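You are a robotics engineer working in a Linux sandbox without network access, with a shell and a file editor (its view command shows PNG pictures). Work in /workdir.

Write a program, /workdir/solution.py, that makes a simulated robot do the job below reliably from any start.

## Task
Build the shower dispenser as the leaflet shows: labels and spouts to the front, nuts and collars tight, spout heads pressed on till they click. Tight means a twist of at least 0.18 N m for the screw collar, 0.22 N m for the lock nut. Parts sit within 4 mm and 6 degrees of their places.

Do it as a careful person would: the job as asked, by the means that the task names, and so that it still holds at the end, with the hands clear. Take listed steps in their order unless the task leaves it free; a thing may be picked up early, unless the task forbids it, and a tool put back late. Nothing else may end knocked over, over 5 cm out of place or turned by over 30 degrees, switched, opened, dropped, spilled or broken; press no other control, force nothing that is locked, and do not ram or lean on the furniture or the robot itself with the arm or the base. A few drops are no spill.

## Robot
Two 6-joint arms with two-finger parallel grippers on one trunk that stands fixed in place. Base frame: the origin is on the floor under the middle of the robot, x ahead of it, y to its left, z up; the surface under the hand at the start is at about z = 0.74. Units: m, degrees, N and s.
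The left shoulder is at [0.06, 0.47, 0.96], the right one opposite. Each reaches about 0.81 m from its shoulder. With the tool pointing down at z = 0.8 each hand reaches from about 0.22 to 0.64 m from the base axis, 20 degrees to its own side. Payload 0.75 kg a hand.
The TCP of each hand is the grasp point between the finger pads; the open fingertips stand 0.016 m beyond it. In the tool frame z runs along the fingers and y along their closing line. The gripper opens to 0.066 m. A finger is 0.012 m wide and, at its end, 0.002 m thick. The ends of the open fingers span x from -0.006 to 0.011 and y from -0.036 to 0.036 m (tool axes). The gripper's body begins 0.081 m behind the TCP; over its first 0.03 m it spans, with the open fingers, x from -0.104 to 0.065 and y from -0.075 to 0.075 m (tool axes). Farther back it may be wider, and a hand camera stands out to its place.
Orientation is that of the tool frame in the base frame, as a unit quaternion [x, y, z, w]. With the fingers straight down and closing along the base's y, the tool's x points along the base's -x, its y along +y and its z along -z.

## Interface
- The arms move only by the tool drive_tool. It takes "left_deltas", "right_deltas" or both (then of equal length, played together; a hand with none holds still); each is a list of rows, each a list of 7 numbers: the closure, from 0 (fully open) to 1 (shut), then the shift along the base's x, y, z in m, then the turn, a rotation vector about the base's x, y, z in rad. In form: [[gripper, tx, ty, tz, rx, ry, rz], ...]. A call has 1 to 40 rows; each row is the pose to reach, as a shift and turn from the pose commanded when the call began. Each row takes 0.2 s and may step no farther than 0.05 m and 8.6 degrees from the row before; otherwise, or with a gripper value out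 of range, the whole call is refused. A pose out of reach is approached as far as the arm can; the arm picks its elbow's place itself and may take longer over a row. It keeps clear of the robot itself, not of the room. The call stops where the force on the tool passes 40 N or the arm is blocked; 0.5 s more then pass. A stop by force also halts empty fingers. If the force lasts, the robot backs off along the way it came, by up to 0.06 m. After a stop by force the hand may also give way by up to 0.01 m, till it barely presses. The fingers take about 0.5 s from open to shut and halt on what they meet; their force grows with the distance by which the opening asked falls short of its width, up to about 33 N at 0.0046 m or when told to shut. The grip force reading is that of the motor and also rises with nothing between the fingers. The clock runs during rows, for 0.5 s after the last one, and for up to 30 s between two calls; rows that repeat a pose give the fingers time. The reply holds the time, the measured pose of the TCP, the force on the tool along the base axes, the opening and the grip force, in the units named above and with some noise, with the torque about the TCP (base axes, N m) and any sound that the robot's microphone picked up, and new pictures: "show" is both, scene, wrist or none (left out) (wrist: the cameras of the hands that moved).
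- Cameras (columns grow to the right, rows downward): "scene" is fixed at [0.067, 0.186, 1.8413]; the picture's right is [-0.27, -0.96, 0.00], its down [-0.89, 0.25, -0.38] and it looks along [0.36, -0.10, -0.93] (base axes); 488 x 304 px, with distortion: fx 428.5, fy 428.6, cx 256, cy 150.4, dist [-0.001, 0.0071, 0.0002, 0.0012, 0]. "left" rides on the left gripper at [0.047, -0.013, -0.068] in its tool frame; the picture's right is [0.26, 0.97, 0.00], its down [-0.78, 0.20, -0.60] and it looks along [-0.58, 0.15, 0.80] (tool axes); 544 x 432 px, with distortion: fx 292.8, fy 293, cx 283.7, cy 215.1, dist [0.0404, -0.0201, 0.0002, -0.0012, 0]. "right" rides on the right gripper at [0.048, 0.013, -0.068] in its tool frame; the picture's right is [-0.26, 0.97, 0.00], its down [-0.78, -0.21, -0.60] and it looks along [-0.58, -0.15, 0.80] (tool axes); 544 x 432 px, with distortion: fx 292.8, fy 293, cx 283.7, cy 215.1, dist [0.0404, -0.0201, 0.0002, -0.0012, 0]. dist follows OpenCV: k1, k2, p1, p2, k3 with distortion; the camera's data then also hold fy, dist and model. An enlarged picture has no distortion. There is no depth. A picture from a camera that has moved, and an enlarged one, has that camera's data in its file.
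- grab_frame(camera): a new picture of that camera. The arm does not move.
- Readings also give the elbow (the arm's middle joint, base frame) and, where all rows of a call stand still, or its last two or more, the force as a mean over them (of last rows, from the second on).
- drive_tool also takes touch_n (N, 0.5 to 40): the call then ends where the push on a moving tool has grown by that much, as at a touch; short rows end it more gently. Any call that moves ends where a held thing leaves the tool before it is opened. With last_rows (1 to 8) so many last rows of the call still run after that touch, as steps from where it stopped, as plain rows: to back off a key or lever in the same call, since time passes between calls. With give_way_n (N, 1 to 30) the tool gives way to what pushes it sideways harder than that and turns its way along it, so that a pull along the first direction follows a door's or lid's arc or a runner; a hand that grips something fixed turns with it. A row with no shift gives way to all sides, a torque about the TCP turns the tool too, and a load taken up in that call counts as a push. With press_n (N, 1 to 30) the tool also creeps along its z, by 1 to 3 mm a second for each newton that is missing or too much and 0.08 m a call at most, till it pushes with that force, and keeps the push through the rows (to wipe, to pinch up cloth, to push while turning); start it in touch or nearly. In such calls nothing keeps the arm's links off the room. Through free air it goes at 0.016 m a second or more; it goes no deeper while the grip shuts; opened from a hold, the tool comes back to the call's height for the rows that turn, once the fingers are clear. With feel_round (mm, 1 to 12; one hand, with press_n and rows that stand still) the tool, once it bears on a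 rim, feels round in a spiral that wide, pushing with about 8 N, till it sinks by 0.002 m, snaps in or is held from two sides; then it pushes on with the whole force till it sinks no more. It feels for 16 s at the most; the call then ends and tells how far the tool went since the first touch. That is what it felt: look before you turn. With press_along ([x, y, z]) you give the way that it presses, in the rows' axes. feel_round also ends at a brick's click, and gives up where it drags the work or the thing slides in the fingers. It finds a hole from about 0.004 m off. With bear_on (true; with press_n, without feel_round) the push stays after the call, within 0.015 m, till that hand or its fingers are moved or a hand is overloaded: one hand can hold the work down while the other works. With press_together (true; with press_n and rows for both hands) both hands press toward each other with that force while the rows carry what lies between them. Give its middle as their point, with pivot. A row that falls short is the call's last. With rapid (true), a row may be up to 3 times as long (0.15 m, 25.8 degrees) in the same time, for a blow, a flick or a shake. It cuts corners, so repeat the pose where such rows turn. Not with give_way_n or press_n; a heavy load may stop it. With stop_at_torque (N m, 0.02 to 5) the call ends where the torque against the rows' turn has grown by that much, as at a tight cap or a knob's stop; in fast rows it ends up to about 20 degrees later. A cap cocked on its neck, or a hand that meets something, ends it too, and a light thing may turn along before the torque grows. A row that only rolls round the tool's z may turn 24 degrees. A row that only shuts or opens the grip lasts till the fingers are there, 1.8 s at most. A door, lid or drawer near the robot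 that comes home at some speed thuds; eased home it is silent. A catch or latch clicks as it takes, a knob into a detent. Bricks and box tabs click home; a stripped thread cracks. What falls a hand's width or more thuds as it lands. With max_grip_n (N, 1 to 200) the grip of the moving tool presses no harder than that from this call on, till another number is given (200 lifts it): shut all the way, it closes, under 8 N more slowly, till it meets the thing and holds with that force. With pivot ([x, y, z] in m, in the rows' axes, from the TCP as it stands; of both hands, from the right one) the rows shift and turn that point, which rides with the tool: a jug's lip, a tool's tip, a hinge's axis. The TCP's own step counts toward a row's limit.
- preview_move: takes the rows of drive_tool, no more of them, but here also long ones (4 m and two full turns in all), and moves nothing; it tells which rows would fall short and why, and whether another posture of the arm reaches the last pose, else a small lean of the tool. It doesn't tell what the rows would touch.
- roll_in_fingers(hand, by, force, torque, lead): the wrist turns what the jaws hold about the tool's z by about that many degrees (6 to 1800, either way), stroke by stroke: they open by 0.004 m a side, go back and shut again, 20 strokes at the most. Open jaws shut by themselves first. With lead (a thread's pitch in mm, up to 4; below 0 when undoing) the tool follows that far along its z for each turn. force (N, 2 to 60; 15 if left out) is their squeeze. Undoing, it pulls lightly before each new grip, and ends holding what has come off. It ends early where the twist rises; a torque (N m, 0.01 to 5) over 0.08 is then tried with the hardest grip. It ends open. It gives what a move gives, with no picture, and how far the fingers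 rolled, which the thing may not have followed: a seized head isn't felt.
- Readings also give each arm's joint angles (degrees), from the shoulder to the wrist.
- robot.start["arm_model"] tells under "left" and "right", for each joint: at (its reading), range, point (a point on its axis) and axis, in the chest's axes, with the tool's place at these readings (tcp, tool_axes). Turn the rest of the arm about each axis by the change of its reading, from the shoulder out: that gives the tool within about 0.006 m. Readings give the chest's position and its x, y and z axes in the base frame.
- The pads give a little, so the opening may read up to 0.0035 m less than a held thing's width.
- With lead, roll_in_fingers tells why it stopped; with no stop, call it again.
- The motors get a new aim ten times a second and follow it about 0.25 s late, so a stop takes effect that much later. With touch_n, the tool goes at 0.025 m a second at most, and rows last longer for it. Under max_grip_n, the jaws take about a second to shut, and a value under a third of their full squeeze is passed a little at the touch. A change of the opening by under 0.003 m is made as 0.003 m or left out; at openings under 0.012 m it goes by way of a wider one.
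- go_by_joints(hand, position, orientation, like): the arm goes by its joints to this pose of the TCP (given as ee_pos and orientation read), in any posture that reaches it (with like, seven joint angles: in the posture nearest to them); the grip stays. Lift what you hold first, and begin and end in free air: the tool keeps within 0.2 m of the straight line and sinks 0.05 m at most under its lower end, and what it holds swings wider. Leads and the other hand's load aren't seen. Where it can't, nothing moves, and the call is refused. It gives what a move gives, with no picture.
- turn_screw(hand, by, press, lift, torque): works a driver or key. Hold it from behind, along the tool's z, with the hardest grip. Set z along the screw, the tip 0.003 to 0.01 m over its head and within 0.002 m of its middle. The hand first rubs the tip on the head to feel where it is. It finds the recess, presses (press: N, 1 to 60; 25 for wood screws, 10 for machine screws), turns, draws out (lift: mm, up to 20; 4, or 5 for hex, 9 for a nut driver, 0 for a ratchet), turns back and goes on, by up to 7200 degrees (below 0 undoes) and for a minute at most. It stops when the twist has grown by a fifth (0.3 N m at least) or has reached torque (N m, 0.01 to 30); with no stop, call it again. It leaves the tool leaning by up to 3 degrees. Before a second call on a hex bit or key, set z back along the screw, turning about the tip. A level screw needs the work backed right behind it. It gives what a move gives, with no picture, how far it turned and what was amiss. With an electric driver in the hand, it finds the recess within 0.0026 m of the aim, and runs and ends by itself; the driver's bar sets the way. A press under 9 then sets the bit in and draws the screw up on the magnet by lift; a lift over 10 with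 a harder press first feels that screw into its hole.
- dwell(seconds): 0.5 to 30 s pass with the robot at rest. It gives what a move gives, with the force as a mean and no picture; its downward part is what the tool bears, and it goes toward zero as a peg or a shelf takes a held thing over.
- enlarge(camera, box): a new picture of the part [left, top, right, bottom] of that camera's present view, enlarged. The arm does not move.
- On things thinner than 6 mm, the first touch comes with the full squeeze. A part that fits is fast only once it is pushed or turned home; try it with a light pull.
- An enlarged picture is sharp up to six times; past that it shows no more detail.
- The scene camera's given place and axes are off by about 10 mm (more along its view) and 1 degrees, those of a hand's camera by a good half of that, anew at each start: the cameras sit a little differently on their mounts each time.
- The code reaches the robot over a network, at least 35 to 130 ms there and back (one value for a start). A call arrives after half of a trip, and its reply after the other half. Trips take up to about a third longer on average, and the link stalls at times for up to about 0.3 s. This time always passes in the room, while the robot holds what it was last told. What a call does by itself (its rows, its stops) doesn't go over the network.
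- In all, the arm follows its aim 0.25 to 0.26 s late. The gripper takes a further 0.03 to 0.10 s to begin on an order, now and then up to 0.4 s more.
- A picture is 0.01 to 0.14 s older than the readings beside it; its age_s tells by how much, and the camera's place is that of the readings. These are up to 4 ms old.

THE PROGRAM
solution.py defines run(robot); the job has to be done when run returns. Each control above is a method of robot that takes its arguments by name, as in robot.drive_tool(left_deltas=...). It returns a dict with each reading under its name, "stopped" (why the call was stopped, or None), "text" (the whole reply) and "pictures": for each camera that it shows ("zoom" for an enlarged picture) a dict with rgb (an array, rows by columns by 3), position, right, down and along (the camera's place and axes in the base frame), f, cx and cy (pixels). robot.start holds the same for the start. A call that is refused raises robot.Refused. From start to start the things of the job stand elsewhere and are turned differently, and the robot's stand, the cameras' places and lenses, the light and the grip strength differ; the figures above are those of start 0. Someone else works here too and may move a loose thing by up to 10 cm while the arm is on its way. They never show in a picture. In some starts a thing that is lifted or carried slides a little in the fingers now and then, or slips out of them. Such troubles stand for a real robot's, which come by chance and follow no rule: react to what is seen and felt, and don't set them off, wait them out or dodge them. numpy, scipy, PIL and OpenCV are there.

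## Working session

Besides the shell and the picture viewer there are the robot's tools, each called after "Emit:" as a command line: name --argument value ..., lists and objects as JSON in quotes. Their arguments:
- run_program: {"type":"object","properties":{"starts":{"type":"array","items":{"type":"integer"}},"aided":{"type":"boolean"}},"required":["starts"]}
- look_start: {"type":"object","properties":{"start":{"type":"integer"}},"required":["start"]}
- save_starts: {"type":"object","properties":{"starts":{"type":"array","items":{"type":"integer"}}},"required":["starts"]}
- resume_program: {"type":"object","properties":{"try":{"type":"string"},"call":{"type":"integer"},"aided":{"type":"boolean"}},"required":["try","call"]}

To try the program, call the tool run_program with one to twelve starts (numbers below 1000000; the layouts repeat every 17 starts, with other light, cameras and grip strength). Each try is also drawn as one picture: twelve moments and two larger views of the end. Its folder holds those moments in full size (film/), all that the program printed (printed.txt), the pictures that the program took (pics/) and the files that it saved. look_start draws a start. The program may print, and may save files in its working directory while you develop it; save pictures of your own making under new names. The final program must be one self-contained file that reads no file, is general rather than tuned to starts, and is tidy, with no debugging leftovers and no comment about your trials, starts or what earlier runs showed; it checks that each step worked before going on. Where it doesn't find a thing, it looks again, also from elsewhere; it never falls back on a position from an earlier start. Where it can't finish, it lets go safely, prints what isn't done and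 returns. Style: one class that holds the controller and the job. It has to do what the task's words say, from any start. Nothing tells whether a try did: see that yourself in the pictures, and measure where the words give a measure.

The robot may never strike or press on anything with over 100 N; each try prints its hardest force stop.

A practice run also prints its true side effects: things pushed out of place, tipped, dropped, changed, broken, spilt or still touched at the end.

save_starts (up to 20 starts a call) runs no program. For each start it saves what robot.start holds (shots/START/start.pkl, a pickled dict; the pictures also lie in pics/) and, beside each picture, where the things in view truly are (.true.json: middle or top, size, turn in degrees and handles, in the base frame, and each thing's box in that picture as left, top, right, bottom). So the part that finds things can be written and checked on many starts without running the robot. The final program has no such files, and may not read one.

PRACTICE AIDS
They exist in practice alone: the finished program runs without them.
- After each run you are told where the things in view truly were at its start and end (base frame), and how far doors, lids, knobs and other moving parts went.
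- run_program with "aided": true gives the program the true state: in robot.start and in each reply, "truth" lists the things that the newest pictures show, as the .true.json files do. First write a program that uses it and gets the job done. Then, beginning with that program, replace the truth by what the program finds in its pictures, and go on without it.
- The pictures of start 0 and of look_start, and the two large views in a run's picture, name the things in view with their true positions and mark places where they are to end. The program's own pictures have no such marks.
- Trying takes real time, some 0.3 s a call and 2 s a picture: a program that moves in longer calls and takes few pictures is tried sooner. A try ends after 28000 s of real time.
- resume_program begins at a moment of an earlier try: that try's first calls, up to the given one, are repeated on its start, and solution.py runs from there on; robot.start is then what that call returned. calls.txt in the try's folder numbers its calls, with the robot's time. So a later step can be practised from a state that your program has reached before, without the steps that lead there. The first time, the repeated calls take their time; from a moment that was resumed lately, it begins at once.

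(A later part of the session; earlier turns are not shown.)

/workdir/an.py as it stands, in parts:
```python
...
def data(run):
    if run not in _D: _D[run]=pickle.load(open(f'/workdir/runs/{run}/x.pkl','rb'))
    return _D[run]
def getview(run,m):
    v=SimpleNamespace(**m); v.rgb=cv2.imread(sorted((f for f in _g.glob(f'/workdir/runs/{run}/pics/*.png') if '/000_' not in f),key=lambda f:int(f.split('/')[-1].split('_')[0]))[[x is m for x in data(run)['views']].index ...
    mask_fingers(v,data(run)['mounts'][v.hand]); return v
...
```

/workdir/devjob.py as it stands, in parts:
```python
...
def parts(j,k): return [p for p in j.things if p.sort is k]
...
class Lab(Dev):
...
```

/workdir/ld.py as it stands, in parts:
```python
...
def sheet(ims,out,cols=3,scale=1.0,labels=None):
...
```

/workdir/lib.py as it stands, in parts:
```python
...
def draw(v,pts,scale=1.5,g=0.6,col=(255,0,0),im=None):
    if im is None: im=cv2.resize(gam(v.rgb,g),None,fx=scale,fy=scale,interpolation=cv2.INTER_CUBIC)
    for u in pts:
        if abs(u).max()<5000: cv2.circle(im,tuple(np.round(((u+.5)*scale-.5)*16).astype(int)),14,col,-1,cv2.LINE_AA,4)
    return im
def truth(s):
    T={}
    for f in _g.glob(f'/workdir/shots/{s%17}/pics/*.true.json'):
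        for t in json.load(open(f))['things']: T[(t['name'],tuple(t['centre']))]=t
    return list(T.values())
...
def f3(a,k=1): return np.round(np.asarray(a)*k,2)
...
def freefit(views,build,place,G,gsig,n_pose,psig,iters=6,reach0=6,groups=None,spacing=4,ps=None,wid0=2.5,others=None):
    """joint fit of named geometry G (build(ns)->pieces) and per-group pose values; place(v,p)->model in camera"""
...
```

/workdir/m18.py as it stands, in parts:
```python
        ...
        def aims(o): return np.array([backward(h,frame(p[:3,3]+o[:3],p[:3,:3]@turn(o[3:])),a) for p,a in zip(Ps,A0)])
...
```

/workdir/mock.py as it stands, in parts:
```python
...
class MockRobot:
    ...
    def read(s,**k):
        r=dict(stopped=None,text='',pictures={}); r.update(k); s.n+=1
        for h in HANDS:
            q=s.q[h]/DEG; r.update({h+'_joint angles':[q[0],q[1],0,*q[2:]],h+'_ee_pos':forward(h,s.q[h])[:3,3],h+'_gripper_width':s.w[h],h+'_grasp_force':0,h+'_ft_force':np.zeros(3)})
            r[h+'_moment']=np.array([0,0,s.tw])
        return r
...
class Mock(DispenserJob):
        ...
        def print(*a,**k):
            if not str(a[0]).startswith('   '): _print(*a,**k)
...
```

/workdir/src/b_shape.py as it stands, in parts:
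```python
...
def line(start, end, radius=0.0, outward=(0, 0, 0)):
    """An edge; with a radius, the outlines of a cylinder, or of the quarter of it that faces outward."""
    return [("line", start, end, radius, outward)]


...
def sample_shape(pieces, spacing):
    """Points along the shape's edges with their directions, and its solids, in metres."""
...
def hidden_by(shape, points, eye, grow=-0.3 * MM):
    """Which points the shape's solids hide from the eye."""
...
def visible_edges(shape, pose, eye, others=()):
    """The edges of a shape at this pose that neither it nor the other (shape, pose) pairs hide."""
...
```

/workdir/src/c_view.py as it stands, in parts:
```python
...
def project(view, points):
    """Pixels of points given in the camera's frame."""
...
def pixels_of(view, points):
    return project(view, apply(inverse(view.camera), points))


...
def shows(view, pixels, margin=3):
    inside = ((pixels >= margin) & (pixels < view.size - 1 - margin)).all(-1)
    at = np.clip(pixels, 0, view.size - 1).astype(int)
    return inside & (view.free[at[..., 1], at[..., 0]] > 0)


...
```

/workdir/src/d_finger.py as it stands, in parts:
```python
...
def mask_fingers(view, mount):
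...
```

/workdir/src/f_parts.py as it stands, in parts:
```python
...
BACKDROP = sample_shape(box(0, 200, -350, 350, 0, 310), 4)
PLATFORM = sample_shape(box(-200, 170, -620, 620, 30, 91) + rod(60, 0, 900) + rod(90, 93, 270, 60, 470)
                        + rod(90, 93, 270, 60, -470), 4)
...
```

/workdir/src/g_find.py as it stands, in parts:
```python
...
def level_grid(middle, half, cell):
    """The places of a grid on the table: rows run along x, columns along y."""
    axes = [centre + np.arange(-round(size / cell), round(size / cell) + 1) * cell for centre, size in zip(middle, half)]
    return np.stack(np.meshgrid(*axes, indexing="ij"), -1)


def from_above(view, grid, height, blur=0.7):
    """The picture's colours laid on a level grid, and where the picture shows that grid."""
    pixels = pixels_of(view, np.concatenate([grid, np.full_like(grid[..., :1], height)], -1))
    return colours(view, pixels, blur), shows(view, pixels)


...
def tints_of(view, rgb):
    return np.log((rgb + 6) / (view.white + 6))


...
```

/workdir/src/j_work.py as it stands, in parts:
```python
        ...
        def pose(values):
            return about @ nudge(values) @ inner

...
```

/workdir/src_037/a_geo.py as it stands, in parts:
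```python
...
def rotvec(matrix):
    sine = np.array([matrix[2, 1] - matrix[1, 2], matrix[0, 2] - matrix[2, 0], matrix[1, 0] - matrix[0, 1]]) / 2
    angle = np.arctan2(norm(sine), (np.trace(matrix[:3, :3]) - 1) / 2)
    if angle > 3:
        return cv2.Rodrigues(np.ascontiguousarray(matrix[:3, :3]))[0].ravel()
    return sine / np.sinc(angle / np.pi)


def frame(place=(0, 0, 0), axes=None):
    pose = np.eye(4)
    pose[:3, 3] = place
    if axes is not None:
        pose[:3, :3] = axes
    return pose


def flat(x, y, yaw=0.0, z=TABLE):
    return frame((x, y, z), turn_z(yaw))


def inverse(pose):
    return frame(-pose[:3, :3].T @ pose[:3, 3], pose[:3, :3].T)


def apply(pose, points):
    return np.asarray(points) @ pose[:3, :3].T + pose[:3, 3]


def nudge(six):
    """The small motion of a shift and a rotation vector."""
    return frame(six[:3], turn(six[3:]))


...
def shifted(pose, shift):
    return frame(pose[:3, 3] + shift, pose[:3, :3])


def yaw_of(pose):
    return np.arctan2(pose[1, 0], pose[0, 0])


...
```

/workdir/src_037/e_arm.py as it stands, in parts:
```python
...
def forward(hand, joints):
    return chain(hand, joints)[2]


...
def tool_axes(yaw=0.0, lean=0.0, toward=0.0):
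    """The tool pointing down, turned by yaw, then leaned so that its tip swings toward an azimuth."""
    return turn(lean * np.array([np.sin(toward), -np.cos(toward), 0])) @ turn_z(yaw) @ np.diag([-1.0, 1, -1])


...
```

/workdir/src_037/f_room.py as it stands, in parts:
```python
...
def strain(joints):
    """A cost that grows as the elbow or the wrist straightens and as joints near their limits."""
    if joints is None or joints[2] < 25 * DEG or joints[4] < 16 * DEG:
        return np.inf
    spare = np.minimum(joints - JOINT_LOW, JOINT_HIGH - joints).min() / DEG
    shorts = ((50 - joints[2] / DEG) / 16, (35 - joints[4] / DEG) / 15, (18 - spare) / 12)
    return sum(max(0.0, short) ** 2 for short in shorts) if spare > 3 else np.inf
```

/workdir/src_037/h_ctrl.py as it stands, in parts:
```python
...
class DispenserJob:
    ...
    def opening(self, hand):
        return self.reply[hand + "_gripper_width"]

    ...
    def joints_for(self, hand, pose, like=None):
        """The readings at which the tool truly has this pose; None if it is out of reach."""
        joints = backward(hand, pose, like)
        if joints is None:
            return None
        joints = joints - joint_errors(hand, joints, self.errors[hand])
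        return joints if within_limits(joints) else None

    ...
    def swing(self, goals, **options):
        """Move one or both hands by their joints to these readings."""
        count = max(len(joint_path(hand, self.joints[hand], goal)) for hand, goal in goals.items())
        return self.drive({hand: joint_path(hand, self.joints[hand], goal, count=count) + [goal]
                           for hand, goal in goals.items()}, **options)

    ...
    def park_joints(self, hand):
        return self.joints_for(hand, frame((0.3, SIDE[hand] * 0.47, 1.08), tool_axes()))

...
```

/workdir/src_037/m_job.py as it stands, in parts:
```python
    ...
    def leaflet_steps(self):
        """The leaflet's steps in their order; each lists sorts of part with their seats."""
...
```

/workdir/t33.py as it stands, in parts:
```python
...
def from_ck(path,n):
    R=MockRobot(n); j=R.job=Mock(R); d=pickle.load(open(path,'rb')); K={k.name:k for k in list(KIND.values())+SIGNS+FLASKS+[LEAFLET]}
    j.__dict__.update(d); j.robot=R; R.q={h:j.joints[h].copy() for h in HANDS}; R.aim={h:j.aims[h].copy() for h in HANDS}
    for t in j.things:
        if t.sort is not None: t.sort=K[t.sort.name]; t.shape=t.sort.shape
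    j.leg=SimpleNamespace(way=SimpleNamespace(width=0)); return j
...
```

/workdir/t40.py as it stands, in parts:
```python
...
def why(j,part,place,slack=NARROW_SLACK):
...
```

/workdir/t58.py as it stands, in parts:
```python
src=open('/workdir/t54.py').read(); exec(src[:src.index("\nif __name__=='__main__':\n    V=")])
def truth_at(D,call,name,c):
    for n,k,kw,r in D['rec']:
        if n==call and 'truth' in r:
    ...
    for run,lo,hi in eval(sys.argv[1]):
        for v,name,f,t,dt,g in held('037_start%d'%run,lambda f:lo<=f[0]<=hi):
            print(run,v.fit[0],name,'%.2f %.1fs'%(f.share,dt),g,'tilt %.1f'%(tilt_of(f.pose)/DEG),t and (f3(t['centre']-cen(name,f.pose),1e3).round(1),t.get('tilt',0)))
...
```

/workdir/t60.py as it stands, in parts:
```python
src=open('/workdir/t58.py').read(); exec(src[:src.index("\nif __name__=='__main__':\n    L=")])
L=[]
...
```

```bash
cd /workdir; cat > t61.py <<'EOF'
src=open('/workdir/t58.py').read(); exec(src[:src.index("\nif __name__=='__main__':\n    L=")])
run='037_start113'; D=data(run); L=[]
for m in D['views'][-12:]:
    v=getview(run,m); P=flat(.184,-.089); px=pixels_of(v,apply(P,NUT.shape.points)); im=draw(v,px[shows(v,px)][::6],1,.6)
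    B=apply(flat(0,0),np.r_[[(0.17,y,.091) for y in np.arange(-.4,.4,.005)],[(0.17,y,.03) for y in np.arange(-.4,.4,.005)]]); px=pixels_of(v,B); im=draw(v,px,1,.6,(0,255,0),im)
    L.append(im[::-1,::-1].copy()); print(m['call'],v.hand,f3(v.camera[:3,3]))
sheet(L,'v/a.png',4,.72)
EOF
python t61.py
```

```text
501 right [ 0.27 -0.19  0.85]
506 right [ 0.25 -0.25  1.08]
509 left [ 0.22 -0.02  1.03]
511 left [ 0.15 -0.04  1.06]
514 right [ 0.27 -0.29  1.1 ]
516 right [ 0.09 -0.26  1.14]
518 right [ 0.14 -0.07  1.1 ]
520 right [ 0.11 -0.1   1.1 ]
522 right [ 0.16 -0.35  1.1 ]
525 left [ 0.21 -0.02  1.  ]
528 right [ 0.39 -0.22  0.98]
531 left [0.21 0.22 1.02]
```

View /workdir/v/a.png

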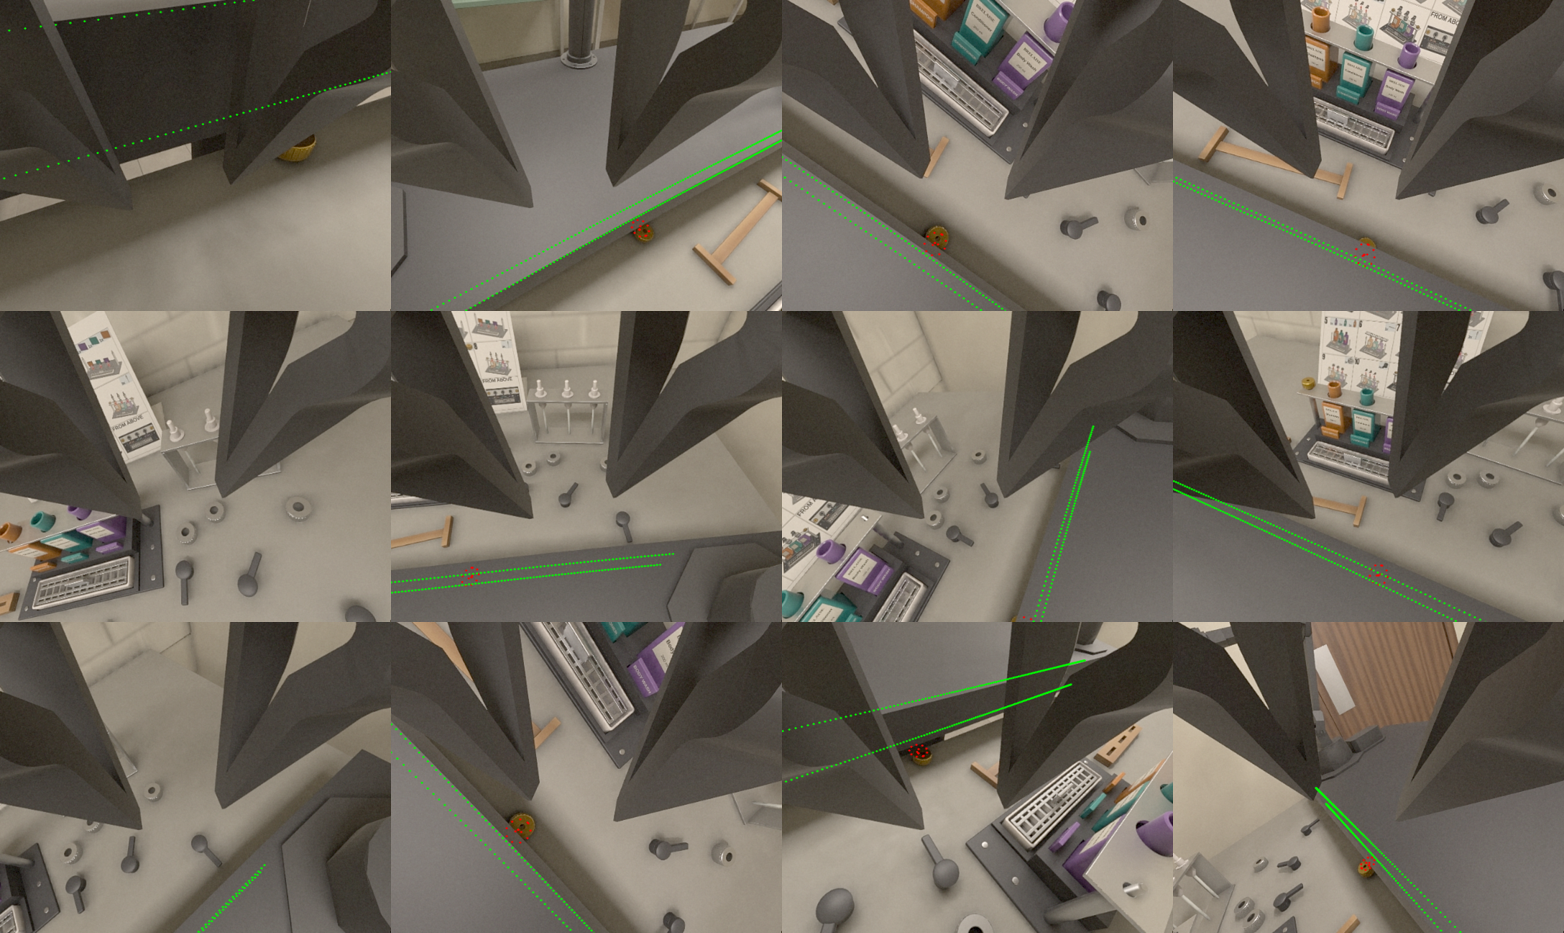

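```bash
cd /workdir; cat > t62.py <<'EOF'
src=open('/workdir/t58.py').read(); exec(src[:src.index("\nif __name__=='__main__':\n    L=")])
L=[]
for r in (108,109,110,111,112,113,114,115,116):
    run='037_start%d'%r; D=data(run); V=[]
    Y=np.arange(-.45,.45,.01)
    for m in D['views'][6:]:
        v=SimpleNamespace(**m); v.free=np.ones((432,544),np.uint8); mask_fingers(v,D['mounts'][v.hand])
        P=np.c_[Y*0+.18,Y,Y*0+.83]; loc=apply(inverse(v.camera),P)
        if (shows(v,project(v,loc))&(loc[:,2]>.05)).sum()>10 and m['call']>95: V.append(getview(run,m))
    V=V[::max(1,len(V)//14)]
    def build(g): return line((g.x,-500,g.z),(g.x,500,g.z))+line((g.x,-500,g.b),(g.x,500,g.b))+box(-200,g.x,-500,500,g.b,g.z)
    best=None
    print(run,len(V),end=' '); g,ps,S=freefit(V,build,lambda v,p:inverse(v.camera)@nudge(p)@flat(0,0),dict(x=184,z=91,b=30),{'*':10},6,np.r_[1e-3,1e-3,1e-3,.0005,.0005,.002],iters=10,spacing=8,wid0=12)
    for v in V[:2]:
        px=pixels_of(v,apply(flat(0,0),visible_edges(S,flat(0,0),v.camera[:3,3])[0])); L.append(draw(v,px[shows(v,px)],1,.6)[::-1,::-1].copy())
    grid=level_grid((.25,0),(.08,.3),.005); T=[]
    for v in V:
        pic,seen=from_above(v,grid,TABLE); seen&=~hidden_by(S,np.c_[grid.reshape(-1,2),np.zeros(grid[...,0].size)],v.camera[:3,3]-TABLE*UP,3e-3).reshape(seen.shape); T.append(np.where(seen,tints_of(v,pic).mean(2),np.nan))
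    print('   shade',np.nanmedian(np.concatenate(T,1),1)[::2].round(2))
    _D.clear()
sheet(L,'v/a.png',6,.48)
EOF
python t62.py 2>&1 | grep -v Warn
```

```text
037_start108 10 share [0.35 0.1  0.3  0.01 0.15 0.82 0.38 0.31 0.47 0.33]
x=179.57?, z=97.30?, b=24.05?
Traceback (most recent call last):
  File "/workdir/t62.py", line 18, in <module>
    pic,seen=from_above(v,grid,TABLE); seen&=~hidden_by(S,np.c_[grid.reshape(-1,2),np.zeros(grid[...,0].size)],v.camera[:3,3]-TABLE*UP,3e-3).reshape(seen.shape); T.append(np.where(seen,tints_of(v,pic).mean(2),np.nan))
                                                                                                                                                                                         ~~~~~~~~^^^^^^^
  File "SRC", line 866, in tints_of
    return np.log((rgb + 6) / (view.white + 6))
                               ~~~~~~~~~~~^~~
TypeError: unsupported operand type(s) for +: 'NoneType' and 'int'
```

View /workdir/v/a.png

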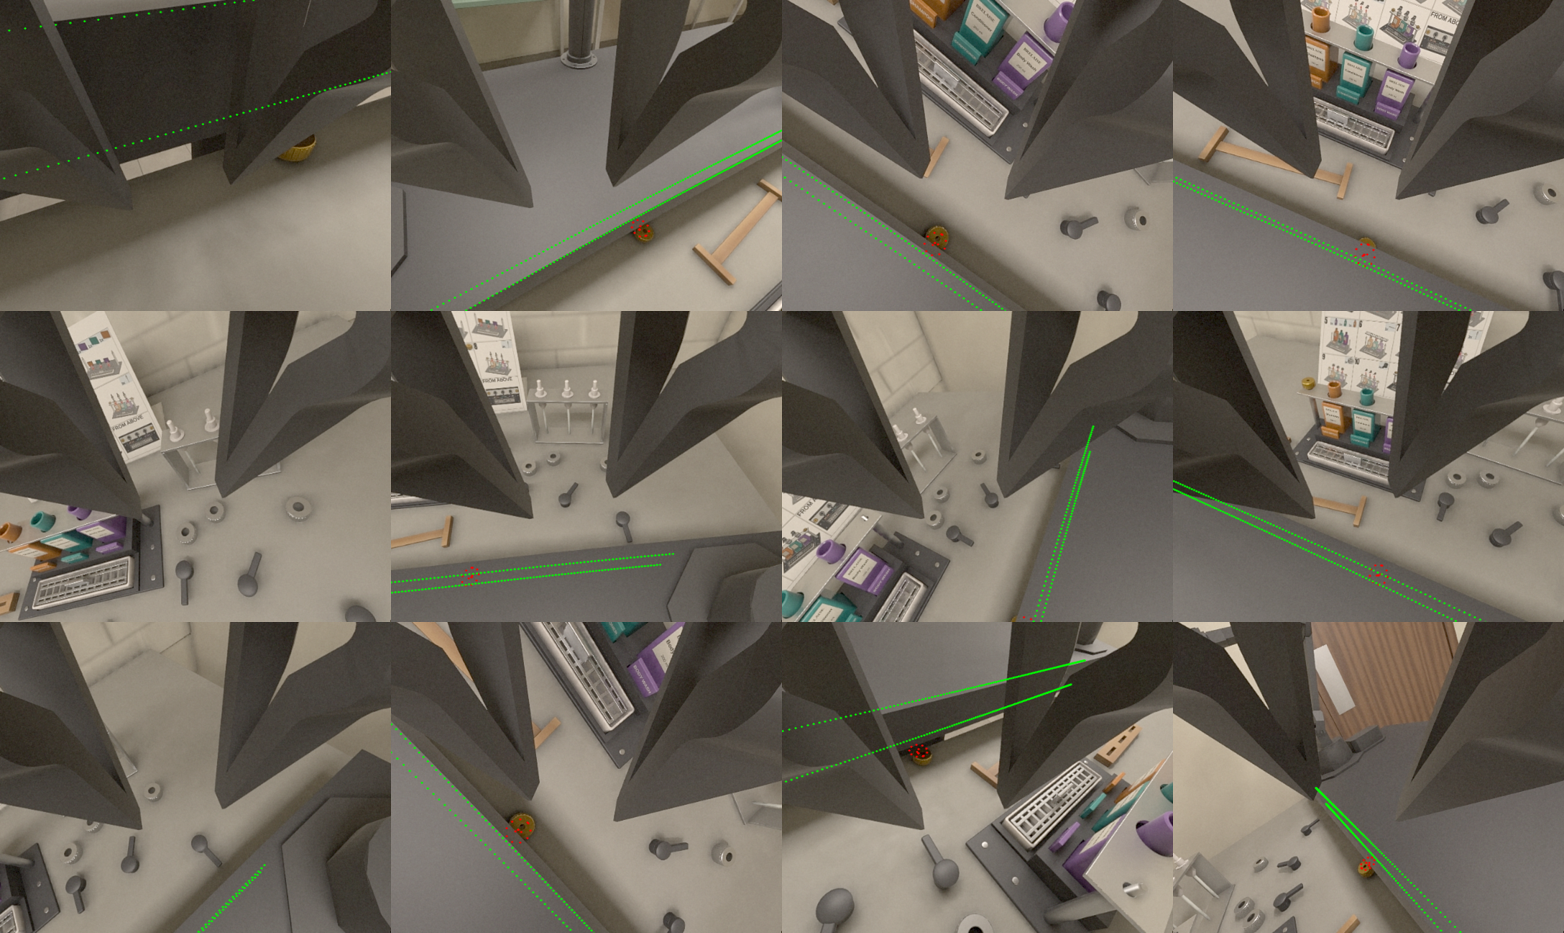

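```bash
cd /workdir; cat > t62.py <<'EOF'
src=open('/workdir/t58.py').read(); exec(src[:src.index("\nif __name__=='__main__':\n    L=")])
L=[]; X,Z=np.meshgrid(np.arange(.15,.215,.001),np.arange(.0,.12,.001)+TABLE); Y=np.arange(-.4,.4,.02)
for r in (108,109,110,111,112,113,114,115,116):
    run='037_start%d'%r; D=data(run); acc=np.zeros(X.shape); T=[]; n=0
    tb=[t for t in truth(r) if 'base' in t['name']]; W={m['hand']:m['white'] for m in D['views']}
    P=np.stack(np.broadcast_arrays(X[...,None],Y,Z[...,None]),-1); grid=level_grid((.25,0),(.08,.3),.005)
    for m in D['views'][6:]:
        if m['call']<95: continue
        v=SimpleNamespace(**m); v.free=np.ones((432,544),np.uint8); mask_fingers(v,D['mounts'][v.hand])
        loc=apply(inverse(v.camera),P[60,30])
        if (shows(v,project(v,loc))&(loc[:,2]>.05)).sum()<4: continue
        v=getview(run,m); v.white=W[v.hand]; g=np.log(cv2.GaussianBlur(v.rgb.astype(np.float32).mean(2),(0,0),1.2)+6); G=np.hypot(cv2.Sobel(g,-1,1,0),cv2.Sobel(g,-1,0,1)); G=G/(G+.3)
        px=pixels_of(v,P); ok=shows(v,px); at=np.clip(px.round(),0,v.size-1).astype(int); acc+=(G[at[...,1],at[...,0]]*ok).sum(2)/(ok.sum(2)+3); n+=1
        pic,seen=from_above(v,grid,TABLE); seen&=~hidden_by(sample_shape(box(-200,190,-600,600,20,100),4),np.c_[grid.reshape(-1,2),np.zeros(grid[...,0].size)],v.camera[:3,3]-TABLE*UP,0).reshape(seen.shape); T.append(np.where(seen,tints_of(v,pic).mean(2),np.nan))
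    acc/=n; up=acc*(Z>TABLE+.06); lo=acc*(Z<TABLE+.05)*(Z>TABLE+.008)
    e=[(t['centre'][0],) for t in truth(r) if 'pan' in t['name']]
    print(r,n,[(round(X.flat[a.argmax()]*1e3),round((Z.flat[a.argmax()]-TABLE)*1e3)) for a in (up,lo)],'shade',np.nanmedian(np.concatenate(T,1),1)[::2].round(2))
    L.append(cv2.resize(np.dstack([np.uint8(255*acc/acc.max())]*3)[::-1],None,fx=2.5,fy=2.5)); _D.clear()
sheet(L,'v/a.png',9,1)
EOF
python t62.py 2>&1 | grep -v Warn; grep -h "true-est" runs/037_start1*/log.txt | grep "fit#[12] " | cut -c1-150
```

```text
108 13 [(176, 95), (176, 32)] shade [-0.96 -0.89 -1.04 -0.93 -0.31  0.03  0.14  0.13  0.09  0.07  0.02  0.01  0.03  0.03  0.05 -0.03 -0.03]
109 19 [(184, 97), (177, 33)] shade [-0.51 -0.47 -0.51 -0.35 -0.09  0.12  0.23  0.27  0.28  0.27  0.25  0.21  0.13  0.12  0.14  0.17  0.18]
110 36 [(179, 96), (179, 34)] shade [-1.06 -0.99 -0.94 -0.8  -0.23  0.    0.14  0.19  0.21  0.2   0.17  0.04  0.18  0.16  0.16  0.13 -0.01]
111 8 [(182, 96), (182, 33)] shade [-1.1  -1.1  -1.02 -0.92 -0.9  -0.89 -0.86 -0.79 -0.77 -0.09  0.16  0.14  0.1   0.15  0.14  0.11  0.1 ]
112 48 [(177, 96), (177, 32)] shade [-0.93 -0.88 -0.87 -0.64 -0.15  0.05  0.14  0.12  0.13  0.14  0.1   0.18  0.19  0.2   0.18  0.11 -0.05]
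113 22 [(185, 96), (212, 9)] shade [-1.17 -1.1  -1.02 -0.97 -0.8  -0.31 -0.11  0.02  0.08  0.07  0.05  0.04  0.03  0.02  0.   -0.02 -0.12]
114 11 [(187, 97), (178, 31)] shade [-0.88 -0.58 -0.61 -0.63 -0.66 -0.77 -0.68 -0.63 -0.61 -0.21  0.21  0.19  0.16  0.15  0.14  0.12  0.11]
115 11 [(172, 94), (176, 32)] shade [-1.03 -0.83 -0.86 -0.6  -0.31 -0.27 -0.33 -0.39 -0.12 -0.    0.02  0.02  0.01 -0.   -0.06 -0.18 -0.32]
116 34 [(173, 95), (173, 30)] shade [-0.98 -0.91 -0.94 -0.67 -0.2   0.    0.15  0.16  0.11  0.06  0.11  0.06  0.14  0.15  0.12  0.06 -0.06]
  fit#1 drip pan rest share 0.69 n214 [ 0.03 -0.82 -0.3  -0.   -0.04  0.22] true-est [0.3 0.  1.3] yaw 0 tilt 0
  fit#2 drip pan rest share 0.80 n113 [-0.02 -0.   -0.26 -0.   -0.01 -0.13] true-est [0.3 0.  1.6] yaw 0 tilt 0
  fit#1 drip pan rest share 0.61 n247 [ 3.32  0.11 -0.25 -0.01  0.05  0.86] true-est [-3.8 -3.2  0.5] yaw -1 tilt 0
  fit#2 drip pan rest share 0.88 n107 [-3.24  0.49 -0.6   0.   -0.02 -0.17] true-est [-0.6 -3.5  1.1] yaw 0 tilt 0
  fit#1 drip pan rest share 0.67 n261 [ 0.21  0.26 -0.29 -0.   -0.04 -0.18] true-est [-2.1  4.2  0.2] yaw 0 tilt 0
  fit#2 drip pan rest share 0.92 n121 [ 0.02 -0.03  0.1   0.   -0.    0.07] true-est [-2.2  4.2  0.1] yaw 0 tilt 0
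  fit#1 drip pan rest share 0.83 n224 [-1.55 -0.36 -0.2  -0.01 -0.04  0.49] true-est [-5.1  4.1  0.3] yaw 0 tilt 0
  fit#2 drip pan rest share 0.86 n107 [-0.21  0.85 -0.19  0.01 -0.01 -0.13] true-est [-4.8  3.3  0.5] yaw 0 tilt 0
  fit#1 drip pan rest share 0.89 n176 [-0.13 -0.07 -0.66 -0.01  0.01  0.13] true-est [-0.4  0.2  0.3] yaw 0 tilt 0
  fit#2 drip pan rest share 0.95 n100 [-0.14  0.   -0.36  0.   -0.   -0.04] true-est [-0.3  0.2  0.7] yaw 0 tilt 0
  fit#1 drip pan rest share 0.88 n167 [ 0.01 -2.21 -0.79  0.01  0.02 -0.13] true-est [-7.7 -3.6  0.6] yaw 0 tilt 0
  fit#2 drip pan rest share 0.91 n112 [ 0.33 -0.08 -0.86  0.01 -0.01 -0.05] true-est [-8.1 -3.5  1.5] yaw 0 tilt 0
  fit#1 drip pan rest share 0.50 n242 [-2.98  0.79 -0.24  0.   -0.03 -0.18] true-est [ 0.9 -4.8  0.8] yaw 0 tilt 0
  fit#2 drip pan rest share 0.93 n100 [-0.19 -0.04 -0.36 -0.    0.    0.15] true-est [ 1.  -4.8  1.1] yaw 0 tilt 0
  fit#1 drip pan rest share 0.88 n168 [-0.39  0.32 -0.45  0.01  0.01  0.87] true-est [ 4.7 -1.   0.6] yaw 0 tilt 0
  fit#2 drip pan rest share 0.89 n100 [-0.54 -0.22  0.22  0.   -0.   -0.02] true-est [ 5.2 -0.7  0.4] yaw 0 tilt 0
  fit#1 screw collar rest share 0.59 n155 [ 0.25  0.72  0.68  0.02  0.05 -0.  ] true-est [ 3.2 -2.4 -1.6] yaw -1 tilt 0
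  fit#2 screw collar rest share 0.62 n155 [0.23 0.09 0.66 0.02 0.05 0.  ] true-est [ 3.  -2.4 -2.3] yaw -1 tilt 0
```

View /workdir/v/a.png

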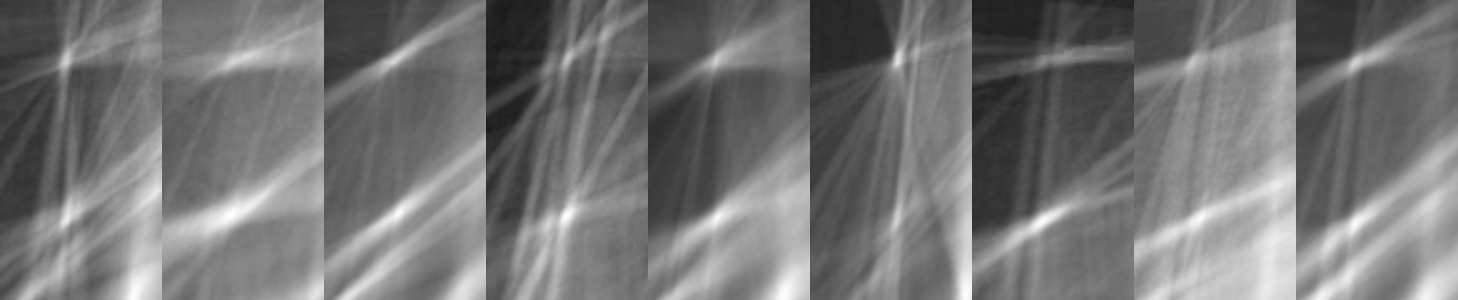

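```bash
cd /workdir; python - <<'EOF'
exec(open('lib.py').read())
for s in range(17):
    T=truth(s); print(s,[(t['name'][-6:],t['centre'][:2],t['yaw']) for t in T if t['name'].split()[-1] in('yoke','pan','grid')], 'minx',min((t['centre'][0],t['name']) for t in T))
EOF
awk '/CARRY locking/{f=1} f{print} /RESULT locking/{exit}' runs/037_start112/log.txt | cut -c1-170; cat > t63.py <<'EOF'
exec(open('/workdir/t40.py').read().split("if __name__=='__main__':\n  for")[0])
j=from_ck('runs/037_start115/c08_662.ck',0); p=j.parts(YOKE)[0]; print(p.name,f3(p.pose[:3,3],1e3),yaw_of(p.pose)/DEG,'base',f3(j.base[:2,3]),yaw_of(j.base)/DEG)
for t in j.things:
    if t.name.endswith('flask'): t.pose=[s for st in j.leaflet_steps() for kk,s in st if kk is t.sort][0].pose
why(j,p,p); seat=[s for st in j.leaflet_steps() for kk,s in st if kk is YOKE][0]; print('seat'); why(j,p,seat)
EOF
python t63.py
```

```text
0 [('g yoke', [0.251, 0.011], -93.0), ('ip pan', [0.34, 0.317], -92.0), ('p grid', [0.226, 0.327], -77.0)] minx (0.226, 'drip grid')
1 [('g yoke', [0.292, -0.118], -88.0), ('ip pan', [0.353, 0.324], -99.0), ('p grid', [0.269, 0.229], -98.0)] minx (0.269, 'drip grid')
2 [('g yoke', [0.261, 0.012], -85.0), ('ip pan', [0.271, 0.281], -93.0), ('p grid', [0.207, 0.352], -91.0)] minx (0.207, 'drip grid')
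3 [('g yoke', [0.331, -0.107], -93.0), ('ip pan', [0.407, 0.247], -90.0), ('p grid', [0.334, 0.237], -86.0)] minx (0.331, 'locking yoke')
4 [('g yoke', [0.236, 0.156], -98.0), ('ip pan', [0.313, 0.44], -90.0), ('p grid', [0.245, 0.427], -82.0)] minx (0.222, 'spout head')
5 [('g yoke', [0.32, 0.003], -94.0), ('ip pan', [0.329, 0.292], -95.0), ('p grid', [0.244, 0.226], -89.0)] minx (0.244, 'drip grid')
6 [('g yoke', [0.242, 0.02], -96.0), ('ip pan', [0.289, 0.332], -93.0), ('p grid', [0.219, 0.314], -85.0)] minx (0.219, 'drip grid')
7 [('g yoke', [0.292, -0.023], -105.0), ('ip pan', [0.353, 0.271], -89.0), ('p grid', [0.284, 0.327], -89.0)] minx (0.284, 'drip grid')
8 [('g yoke', [0.274, -0.096], -92.0), ('ip pan', [0.309, 0.316], -81.0), ('p grid', [0.229, 0.263], -93.0)] minx (0.229, 'drip grid')
9 [('g yoke', [0.318, 0.067], -94.0), ('ip pan', [0.417, 0.296], -82.0), ('p grid', [0.32, 0.387], -101.0)] minx (0.318, 'locking yoke')
10 [('g yoke', [0.24, -0.105], -93.0), ('ip pan', [0.298, 0.219], -79.0), ('p grid', [0.2, 0.249], -87.0)] minx (0.2, 'drip grid')
11 [('g yoke', [0.25, 0.079], -82.0), ('ip pan', [0.263, 0.421], 99.0), ('p grid', [0.468, 0.448], -90.0)] minx (0.25, 'locking yoke')
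12 [('g yoke', [0.384, 0.053], -90.0), ('ip pan', [0.412, 0.361], -89.0), ('p grid', [0.333, 0.389], -88.0)] minx (0.333, 'drip grid')
13 [('g yoke', [0.221, -0.02], -85.0), ('ip pan', [0.316, 0.354], -88.0), ('p grid', [0.234, 0.291], -96.0)] minx (0.221, 'locking yoke')
14 [('g yoke', [0.251, -0.073], -88.0), ('ip pan', [0.352, 0.236], 86.0), ('p grid', [0.239, 0.226], -96.0)] minx (0.239, 'drip grid')
15 [('g yoke', [0.274, 0.031], -85.0), ('ip pan', [0.381, 0.386], -97.0), ('p grid', [0.28, 0.371], -86.0)] minx (0.274, 'locking yoke')
16 [('g yoke', [0.296, -0.037], -100.0), ('ip pan', [0.36, 0.246], -85.0), ('p grid', [0.288, 0.26], -91.0)] minx (0.288, 'drip grid')
CARRY locking yoke r g48 lean0 az270>270 c2.8 span  to [  0.    0.  112.3]
  fit#74 locking yoke rest share 0.85 n225 [ 0.47  0.38  0.29 -0.   -0.03  0.04] true-est [ 1.5 -1.1  0.2] yaw 0 tilt 0
   fingers {'right': (64, 0.0637, 0.1)}
  fit#75 locking yoke rest share 0.89 n163 [-0.1   0.37  0.17 -0.21 -0.01 -0.16] true-est [ 1.6 -1.5  0.1] yaw 0 tilt 0
   345 glide z43.9 miss [-0.21  0.64  0.86] rot [ 0.14 -0.1  -0.13] Fz 3.9 
  fit#76 locking yoke rest share 0.87 n164 [ 0.07 -0.   -0.05 -0.27 -0.01 -0.01] true-est [ 1.5 -1.5  0.1] yaw 0 tilt 0
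   347 glide z15.9 miss [-0.31  0.47 25.78] rot [ 0.14 -0.1  -0.23] Fz 2.6 
   348 glide z15.9 miss [-0.39  0.4  25.56] rot [ 0.1  -0.08 -0.23] Fz 3.8 
   349 glide z15.9 miss [-0.51  0.34 25.39] rot [ 0.07 -0.08 -0.19] Fz 3.0 
Starting over: the fingers do not get round the locking yoke.
   fingers {'right': (56, 0.0559, 0.1)}
   351 glide z71.3 miss [-0.    0.1   2.95] rot [-0.15  0.    0.09] Fz -5.2 
   352 glide z114.2 miss [-0.17 -0.04  1.82] rot [-0.06  0.03  0.11] Fz -5.8 
 cand locking yoke ['0.22/0.86', '0.17/0.50', '0.00/0.21', '0.00/0.24'] [ 238.42 -104.56  751.42] -4 0
== MARK c11 357 real 1099 cpu 120 sim 666
CARRY locking yoke r g48 lean10 az270>90 c3.2 span  to [  0.    0.  112.3]
  fit#77 locking yoke rest share 0.98 n252 [-0.23  0.63  0.04 -0.01 -0.01 -0.03] true-est [ 1.8 -1.1  0.5] yaw 0 tilt 0
   fingers {'right': (64, 0.0637, 0.1)}
  fit#78 locking yoke rest share 0.90 n163 [-0.26  0.26  0.28 -0.23  0.   -0.14] true-est [ 2.  -1.4  0.3] yaw 0 tilt 0
   365 glide z43.3 miss [0.05 1.21 1.27] rot [0.06 0.01 0.4 ] Fz 3.0 
  fit#79 locking yoke rest share 0.89 n165 [ 0.15  0.    0.08 -0.26 -0.01  0.09] true-est [ 1.8 -1.4  0.2] yaw 0 tilt 0
   367 glide z15.8 miss [-0.26  1.36  4.13] rot [-0.01 -0.08  0.06] Fz 2.2 
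   368 glide z15.8 miss [-0.07  1.39  3.85] rot [ 0.03 -0.1   0.04] Fz 3.4 
   369 glide z15.8 miss [-0.08  1.3   3.76] rot [ 0.02 -0.09  0.04] Fz 3.3 
   fingers {'right': (0, 0.0474, 32.7)}
   371 glide z20.4 miss [-0.91 -1.56 -0.45] rot [-0.34  0.02 -0.08] Fz -6.6 
  fit#80 locking yoke held share 0.88 n154 [ 0.33  0.13  0.08 -0.02 -0.25 -0.08] true-est [ 0.7 -1.7 -0.1] yaw 0 tilt 0
  fit#81 locking yoke held share 0.88 n154 [ 0.36  0.13  0.07 -0.02 -0.25 -0.08] true-est [ 0.7 -1.7 -0.1] yaw 0 tilt 0
  fit#82 locking yoke held share 0.59 n154 [-0.03  0.07 -0.03  0.01  0.13  0.12] true-est [ 1.2 -0.2 -0.1] yaw 0 tilt 0
  fit#83 locking yoke held share 0.59 n154 [-0.04  0.07 -0.03  0.01  0.13  0.12] true-est [ 1.2 -0.2 -0.1] yaw 0 tilt 0
   376 glide z140.3 miss [-1.06  0.33  0.05] rot [-0.44  0.26  0.1 ] Fz 2.5 
   377 glide z140.3 miss [-0.51 -0.71 -1.45] rot [-0.08  0.13 -0.14] Fz -2.4 
   378 glide z140.3 miss [ 0.3  -0.79  2.1 ] rot [-0.14  0.09  0.02] Fz -5.3 
   379 glide z140.3 miss [ 0.09 -0.17 -0.86] rot [ 0.13  0.07 -0.12] Fz 2.3 
   380 glide* z129.4 miss [-0.14  0.52  0.92] rot [-0.05 -0.1  -0.07] Fz 2.5 
   381 glide* z120.4 miss [0.33 0.89 0.93] rot [ 0.1   0.07 -0.2 ] Fz 2.1 
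   382 glide* z111.3 miss [0.58 0.44 1.26] rot [ 0.13  0.05 -0.26] Fz 3.1 
  TAP 1 stuck 0.2 at [  0.58   0.45   0.07  -0.2  179.74] true-est [ 1.7 -0.3 -0.6] yaw 0 tilt 0
 INSERTED locking yoke taps 1
   fingers {'right': (56, 0.0564, 0.0)}
   384 glide z148.9 miss [0.98 1.05 1.75] rot [ 0.01 -0.08  0.21] Fz -4.9 
   385 glide z190.1 miss [1.21 0.48 0.83] rot [0.03 0.   0.17] Fz -4.3 
  fit#84 locking yoke rest share 0.77 n130 [-0.61 -0.17  0.14 -0.02  0.   -0.29] true-est [ 1.6 -0.  -0.4] yaw 0 tilt 0
 RESULT locking yoke [  0.61   0.17   0.14   0.     0.   179.71] true-est [ 1.6 -0.  -0.4] yaw 0 tilt 0
locking yoke [218.56 -19.68 751.32] 5.031768515744926 base [0.44 0.03] 0.32805986345394655
l 48 90 -55:platf-35 -50:platf-29 -45:platf-22 -40:platf-16 -35:lim1 -30:platf-15 -25:platf-15 -20:platf-14 -15:platf-13 -10:platf-10 -5:platf-9 0:platf-9 5:platf-8 10:platf-8 15:platf-8 20:platf-8 25:lim2 30:far 35:far 40:far 45:far 50:far 55:far 60:far 65:far 70:far
l 48 270 -55:far -50:far -45:far -40:far -35:far -30:far -25:lim2 -20:platf-8 -15:platf-8 -10:platf-7 -5:platf-8 0:platf-8 5:platf-8 10:platf-9 15:platf-11 20:platf-13 25:platf-14 30:platf-15 35:lim1 40:lim1 45:platf-18 50:platf-24 55:platf-31 60:platf-36 65:lim6 70:lim6
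r 48 90 -55:far -50:far -45:far -40:far -35:lim2 -30:platf-15 -25:platf-15 -20:platf-14 -15:platf-13 -10:platf-10 -5:platf-9 0:platf-9 5:platf-8 10:platf-8 15:platf-8 20:platf-8 25:platf-8 30:platf-7 35:platf-8 40:platf-12 45:platf-18 50:platf-22 55:platf-22 60:platf-21 65:platf-22 70:lim6
r 48 270 -55:self-22 -50:platf-22 -45:platf-21 -40:platf-16 -35:platf-10 -30:platf-8 -25:platf-8 -20:platf-8 -15:platf-8 -10:platf-7 -5:platf-8 0:platf-8 5:platf-8 10:platf-9 15:platf-11 20:platf-13 25:platf-14 30:platf-15 35:lim2 40:lim2 45:far 50:far 55:far 60:far 65:far 70:far
seat
l 48 90 -55:base-2 -50:self-21 -45:self-11 -40:base-1 -35:OK -30:OK -25:OK -20:OK -15:OK -10:OK -5:OK 0:OK 5:lim3 10:far 15:far 20:far 25:far 30:far 35:far 40:far 45:far 50:far 55:far 60:far 65:far 70:far
l 48 270 -55:far -50:far -45:far -40:far -35:far -30:far -25:far -20:far -15:far -10:far -5:far 0:str 5:OK 10:OK 15:OK 20:OK 25:OK 30:OK 35:OK 40:OK 45:OK 50:OK 55:self-5 60:self-14 65:self-16 70:flask-9
r 48 90 -55:far -50:far -45:far -40:far -35:far -30:far -25:far -20:far -15:far -10:far -5:far 0:far 5:far 10:far 15:str 20:OK 25:OK 30:OK 35:OK 40:OK 45:OK 50:OK 55:self-5 60:self-14 65:self-16 70:flask-9
r 48 270 -55:base-2 -50:self-21 -45:self-11 -40:base-1 -35:OK -30:OK -25:OK -20:OK -15:OK -10:far -5:far 0:far 5:far 10:far 15:far 20:far 25:far 30:far 35:far 40:far 45:far 50:far 55:far 60:far 65:far 70:far
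```

```bash
cd /workdir; cat dev_solution.py; cat > solution.py <<'EOF'
def run(robot):
    exec(open('/workdir/devjob.py').read(),globals())
    j=Lab(robot); h='right'
    j.swing({k:j.park_joints(k) for k in HANDS}); j.swing({h:j.joints_for(h,frame((.3,-.15,.95),tool_axes(270*DEG)))})
    def pv(P):
        A=forward(h,j.aims[h]); rows=[[0.0,*(Q-A)[:3,3].tolist(),*rotvec(Q@inverse(A)).tolist()] for Q in (shifted(P,.1*UP),P)]
        return robot.preview_move(**{h+'_deltas':rows})
    for x in (.2,.22,.24,.26,.28):
        r=pv(frame((x,-.1,.765),tool_axes(270*DEG))); print(x,{k:v for k,v in r.items() if k!='pictures'})
EOF
python - <<'EOF'
exec(open('lib.py').read())
for s in range(17):
    T=truth(s); S=[t for t in T if t['name'].endswith('sign')]; print(s,np.mean([t['centre'][:2] for t in S],0).round(3),[t['yaw'] for t in S],[t['name'] for t in T if 'base' in t['name'] or 'rack' in t['name']])
EOF
```

```text
exec(open('/workdir/devjob.py').read())
import traceback
def run(robot):
    j=Lab(robot)
    try: j.build(); print('DONE',j.robot.n,round(time.time()-j.t0))
    except Exception: print(traceback.format_exc())
    finally: j.save()
0 [0.492 0.304] [-92.0, -92.0, -92.0] []
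1 [0.443 0.19 ] [-90.0, -90.0, -90.0] []
2 [0.363 0.329] [-86.0, -86.0, -86.0] []
3 [0.478 0.249] [-86.0, -86.0, -86.0] []
4 [0.374 0.42 ] [-92.0, -92.0, -92.0] []
5 [0.44  0.254] [-82.0, -82.0, -82.0] []
6 [0.391 0.359] [-83.0, -83.0, -83.0] []
7 [0.45  0.316] [-78.0, -78.0, -78.0] []
8 [0.43  0.215] [-84.0] []
9 [0.503 0.331] [-97.0, -97.0, -97.0] []
10 [0.389 0.24 ] [-87.0, -87.0, -87.0] []
11 [0.357 0.306] [-88.0, -88.0, -88.0] []
12 [0.471 0.384] [-88.0, -88.0, -88.0] []
13 [0.377 0.331] [-88.0, -88.0, -88.0] []
14 [0.448 0.211] [-104.0, -104.0, -104.0] []
15 [0.468 0.334] [-79.0, -79.0, -79.0] []
16 [0.449 0.296] [-100.0, -100.0, -100.0] []
```

Emit:
run_program --starts '[13]'

```text
start 13: the program ran to its end; ended at 8 s after 7 calls; force stops 0; side effects: none; picture: runs/038_start13/film.png
truly, at the start (base frame, m): shampoo flask middle [0.514, 0.184, 0.805], turned 14.0 degrees; shampoo sign middle [0.379, 0.261, 0.761], turned -88.0 degrees; pump insert middle [0.475, -0.204, 0.824], turned -69.0 degrees; conditioner flask middle [0.243, 0.523, 0.805], turned 30.0 degrees; conditioner sign middle [0.375, 0.401, 0.761], turned -88.0 degrees; pump insert middle [0.496, -0.26, 0.824], turned -69.0 degrees; body wash flask middle [0.481, 0.339, 0.805], turned -132.0 degrees; body wash sign middle [0.377, 0.331, 0.761], turned -88.0 degrees; pump insert middle [0.517, -0.316, 0.824], turned -69.0 degrees; locking yoke middle [0.221, -0.02, 0.754], turned -85.0 degrees; drip pan middle [0.316, 0.354, 0.749], turned -88.0 degrees; drip grid middle [0.234, 0.291, 0.754], turned -96.0 degrees; screw collar middle [0.387, -0.207, 0.749], turned -104.0 degrees; spout head middle [0.304, -0.185, 0.751], turned -126.0 degrees; screw collar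 middle [0.38, -0.283, 0.749], turned -75.0 degrees; spout head middle [0.29, -0.279, 0.751], turned -67.0 degrees
truly, at the end (base frame, m): shampoo flask middle [0.514, 0.184, 0.805], turned 14.0 degrees; shampoo sign middle [0.379, 0.261, 0.761], turned -88.0 degrees; pump insert middle [0.475, -0.204, 0.824], turned -69.0 degrees; conditioner flask middle [0.243, 0.523, 0.805], turned 30.0 degrees; conditioner sign middle [0.375, 0.401, 0.761], turned -88.0 degrees; pump insert middle [0.496, -0.26, 0.824], turned -69.0 degrees; body wash flask middle [0.481, 0.339, 0.805], turned -132.0 degrees; body wash sign middle [0.377, 0.331, 0.761], turned -88.0 degrees; pump insert middle [0.517, -0.316, 0.824], turned -69.0 degrees; locking yoke middle [0.221, -0.02, 0.754], turned -85.0 degrees; drip pan middle [0.316, 0.354, 0.749], turned -88.0 degrees; drip grid middle [0.234, 0.291, 0.754], turned -96.0 degrees; screw collar middle [0.387, -0.207, 0.749], turned -104.0 degrees; spout head middle [0.304, -0.185, 0.751], turned -126.0 degrees; screw collar middle [0.38, -0.283, 0.749], turned -75.0 degrees; spout head middle [0.29, -0.279, 0.751], turned -67.0 degrees
```

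```bash
cd /workdir; cat runs/038_start13/log.txt | cut -c1-900
```

```text
0.2 {'stopped': None, 'text': "right hand would fall short: row 2 (row 2: the arm would meet the robot's body; short by 0.089 m and 0.0 degrees; no clear posture reaches the last pose from here)", 'right hand would fall short': "row 2 (row 2: the arm would meet the robot's body; short by 0.089 m and 0.0 degrees; no clear posture reaches the last pose from here)"}
0.22 {'stopped': None, 'text': "right hand would fall short: row 2 (row 2: the arm would meet the robot's body; short by 0.066 m and 0.0 degrees; no clear posture reaches the last pose from here; it does with the tool turned by [0.0, 30.0, 0.0] degrees about the base axes)", 'right hand would fall short': "row 2 (row 2: the arm would meet the robot's body; short by 0.066 m and 0.0 degrees; no clear posture reaches the last pose from here; it does with the tool turned by [0.0, 30.0, 0.0] degrees about the base axes)"}
0.24 {'stopped': None, 'text': 'every row is in reach', 'every row is in reach': ''}
0.26 {'stopped': None, 'text': 'every row is in reach', 'every row is in reach': ''}
0.28 {'stopped': None, 'text': 'every row is in reach', 'every row is in reach': ''}
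```

```bash
cd /workdir; sed -i 's/PLATFORM = sample_shape(box(-200, 170, -620, 620, 30, 91)/PLATFORM = sample_shape(box(-200, 177, -620, 620, 32, 96)/' src/f_parts.py; cat > solution.py <<'EOF'
def run(robot):
    exec(open('/workdir/devjob.py').read(),globals())
    j=Lab(robot); rng=np.random.default_rng(1); out=[]; t0=time.time()
    j.swing({k:j.park_joints(k) for k in HANDS})
    for h in HANDS:
      s=SIDE[h]
      for az0 in (0,90,180,270):
        q=j.joints_for(h,frame((.33,s*.25,1.0),tool_axes(az0*DEG)))
        if q is None: continue
        j.swing({h:q})
        def ok(P,c):
            A=forward(h,j.aims[h]); rows=[[c,*(Q-A)[:3,3].tolist(),*rotvec(Q@inverse(A)).tolist()] for Q in (shifted(P,(.12,0,.08)),shifted(P,(.08,0,0)),P)]
            return robot.preview_move(**{h+'_deltas':rows})['text']
        n=0
        for k in range(400):
            az=az0+(rng.uniform(-45,45) if k%2 else 0); lean=rng.uniform(-40,60) if k%3 else 0; y=s*rng.uniform(0,.35); z=rng.uniform(.755,.80); c=float(rng.choice([0.,.5]))
            ax=tool_axes(az*DEG,lean*DEG,az*DEG); lo,hi=.15,.34
            if any(strain(j.joints_for(h,frame((x,y,z),ax)))>3 for x in (.2,.26,.34)): continue
            if 'every' not in ok(frame((hi,y,z),ax),c): continue
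            why=''
            for b in range(7):
                mid=(lo+hi)/2; t=ok(frame((mid,y,z),ax),c)
                if 'every' in t: hi=mid
                else: lo=mid; why=t
            out.append((h,az,lean,y,z,c,(lo+hi)/2,why,j.opening(h))); n+=1
            if n>=22: break
        print(h,az0,n,time.time()-t0)
      j.swing({h:j.park_joints(h)})
    pickle.dump(out,open('pv.pkl','wb'))
EOF
```

```text
(no output)
```

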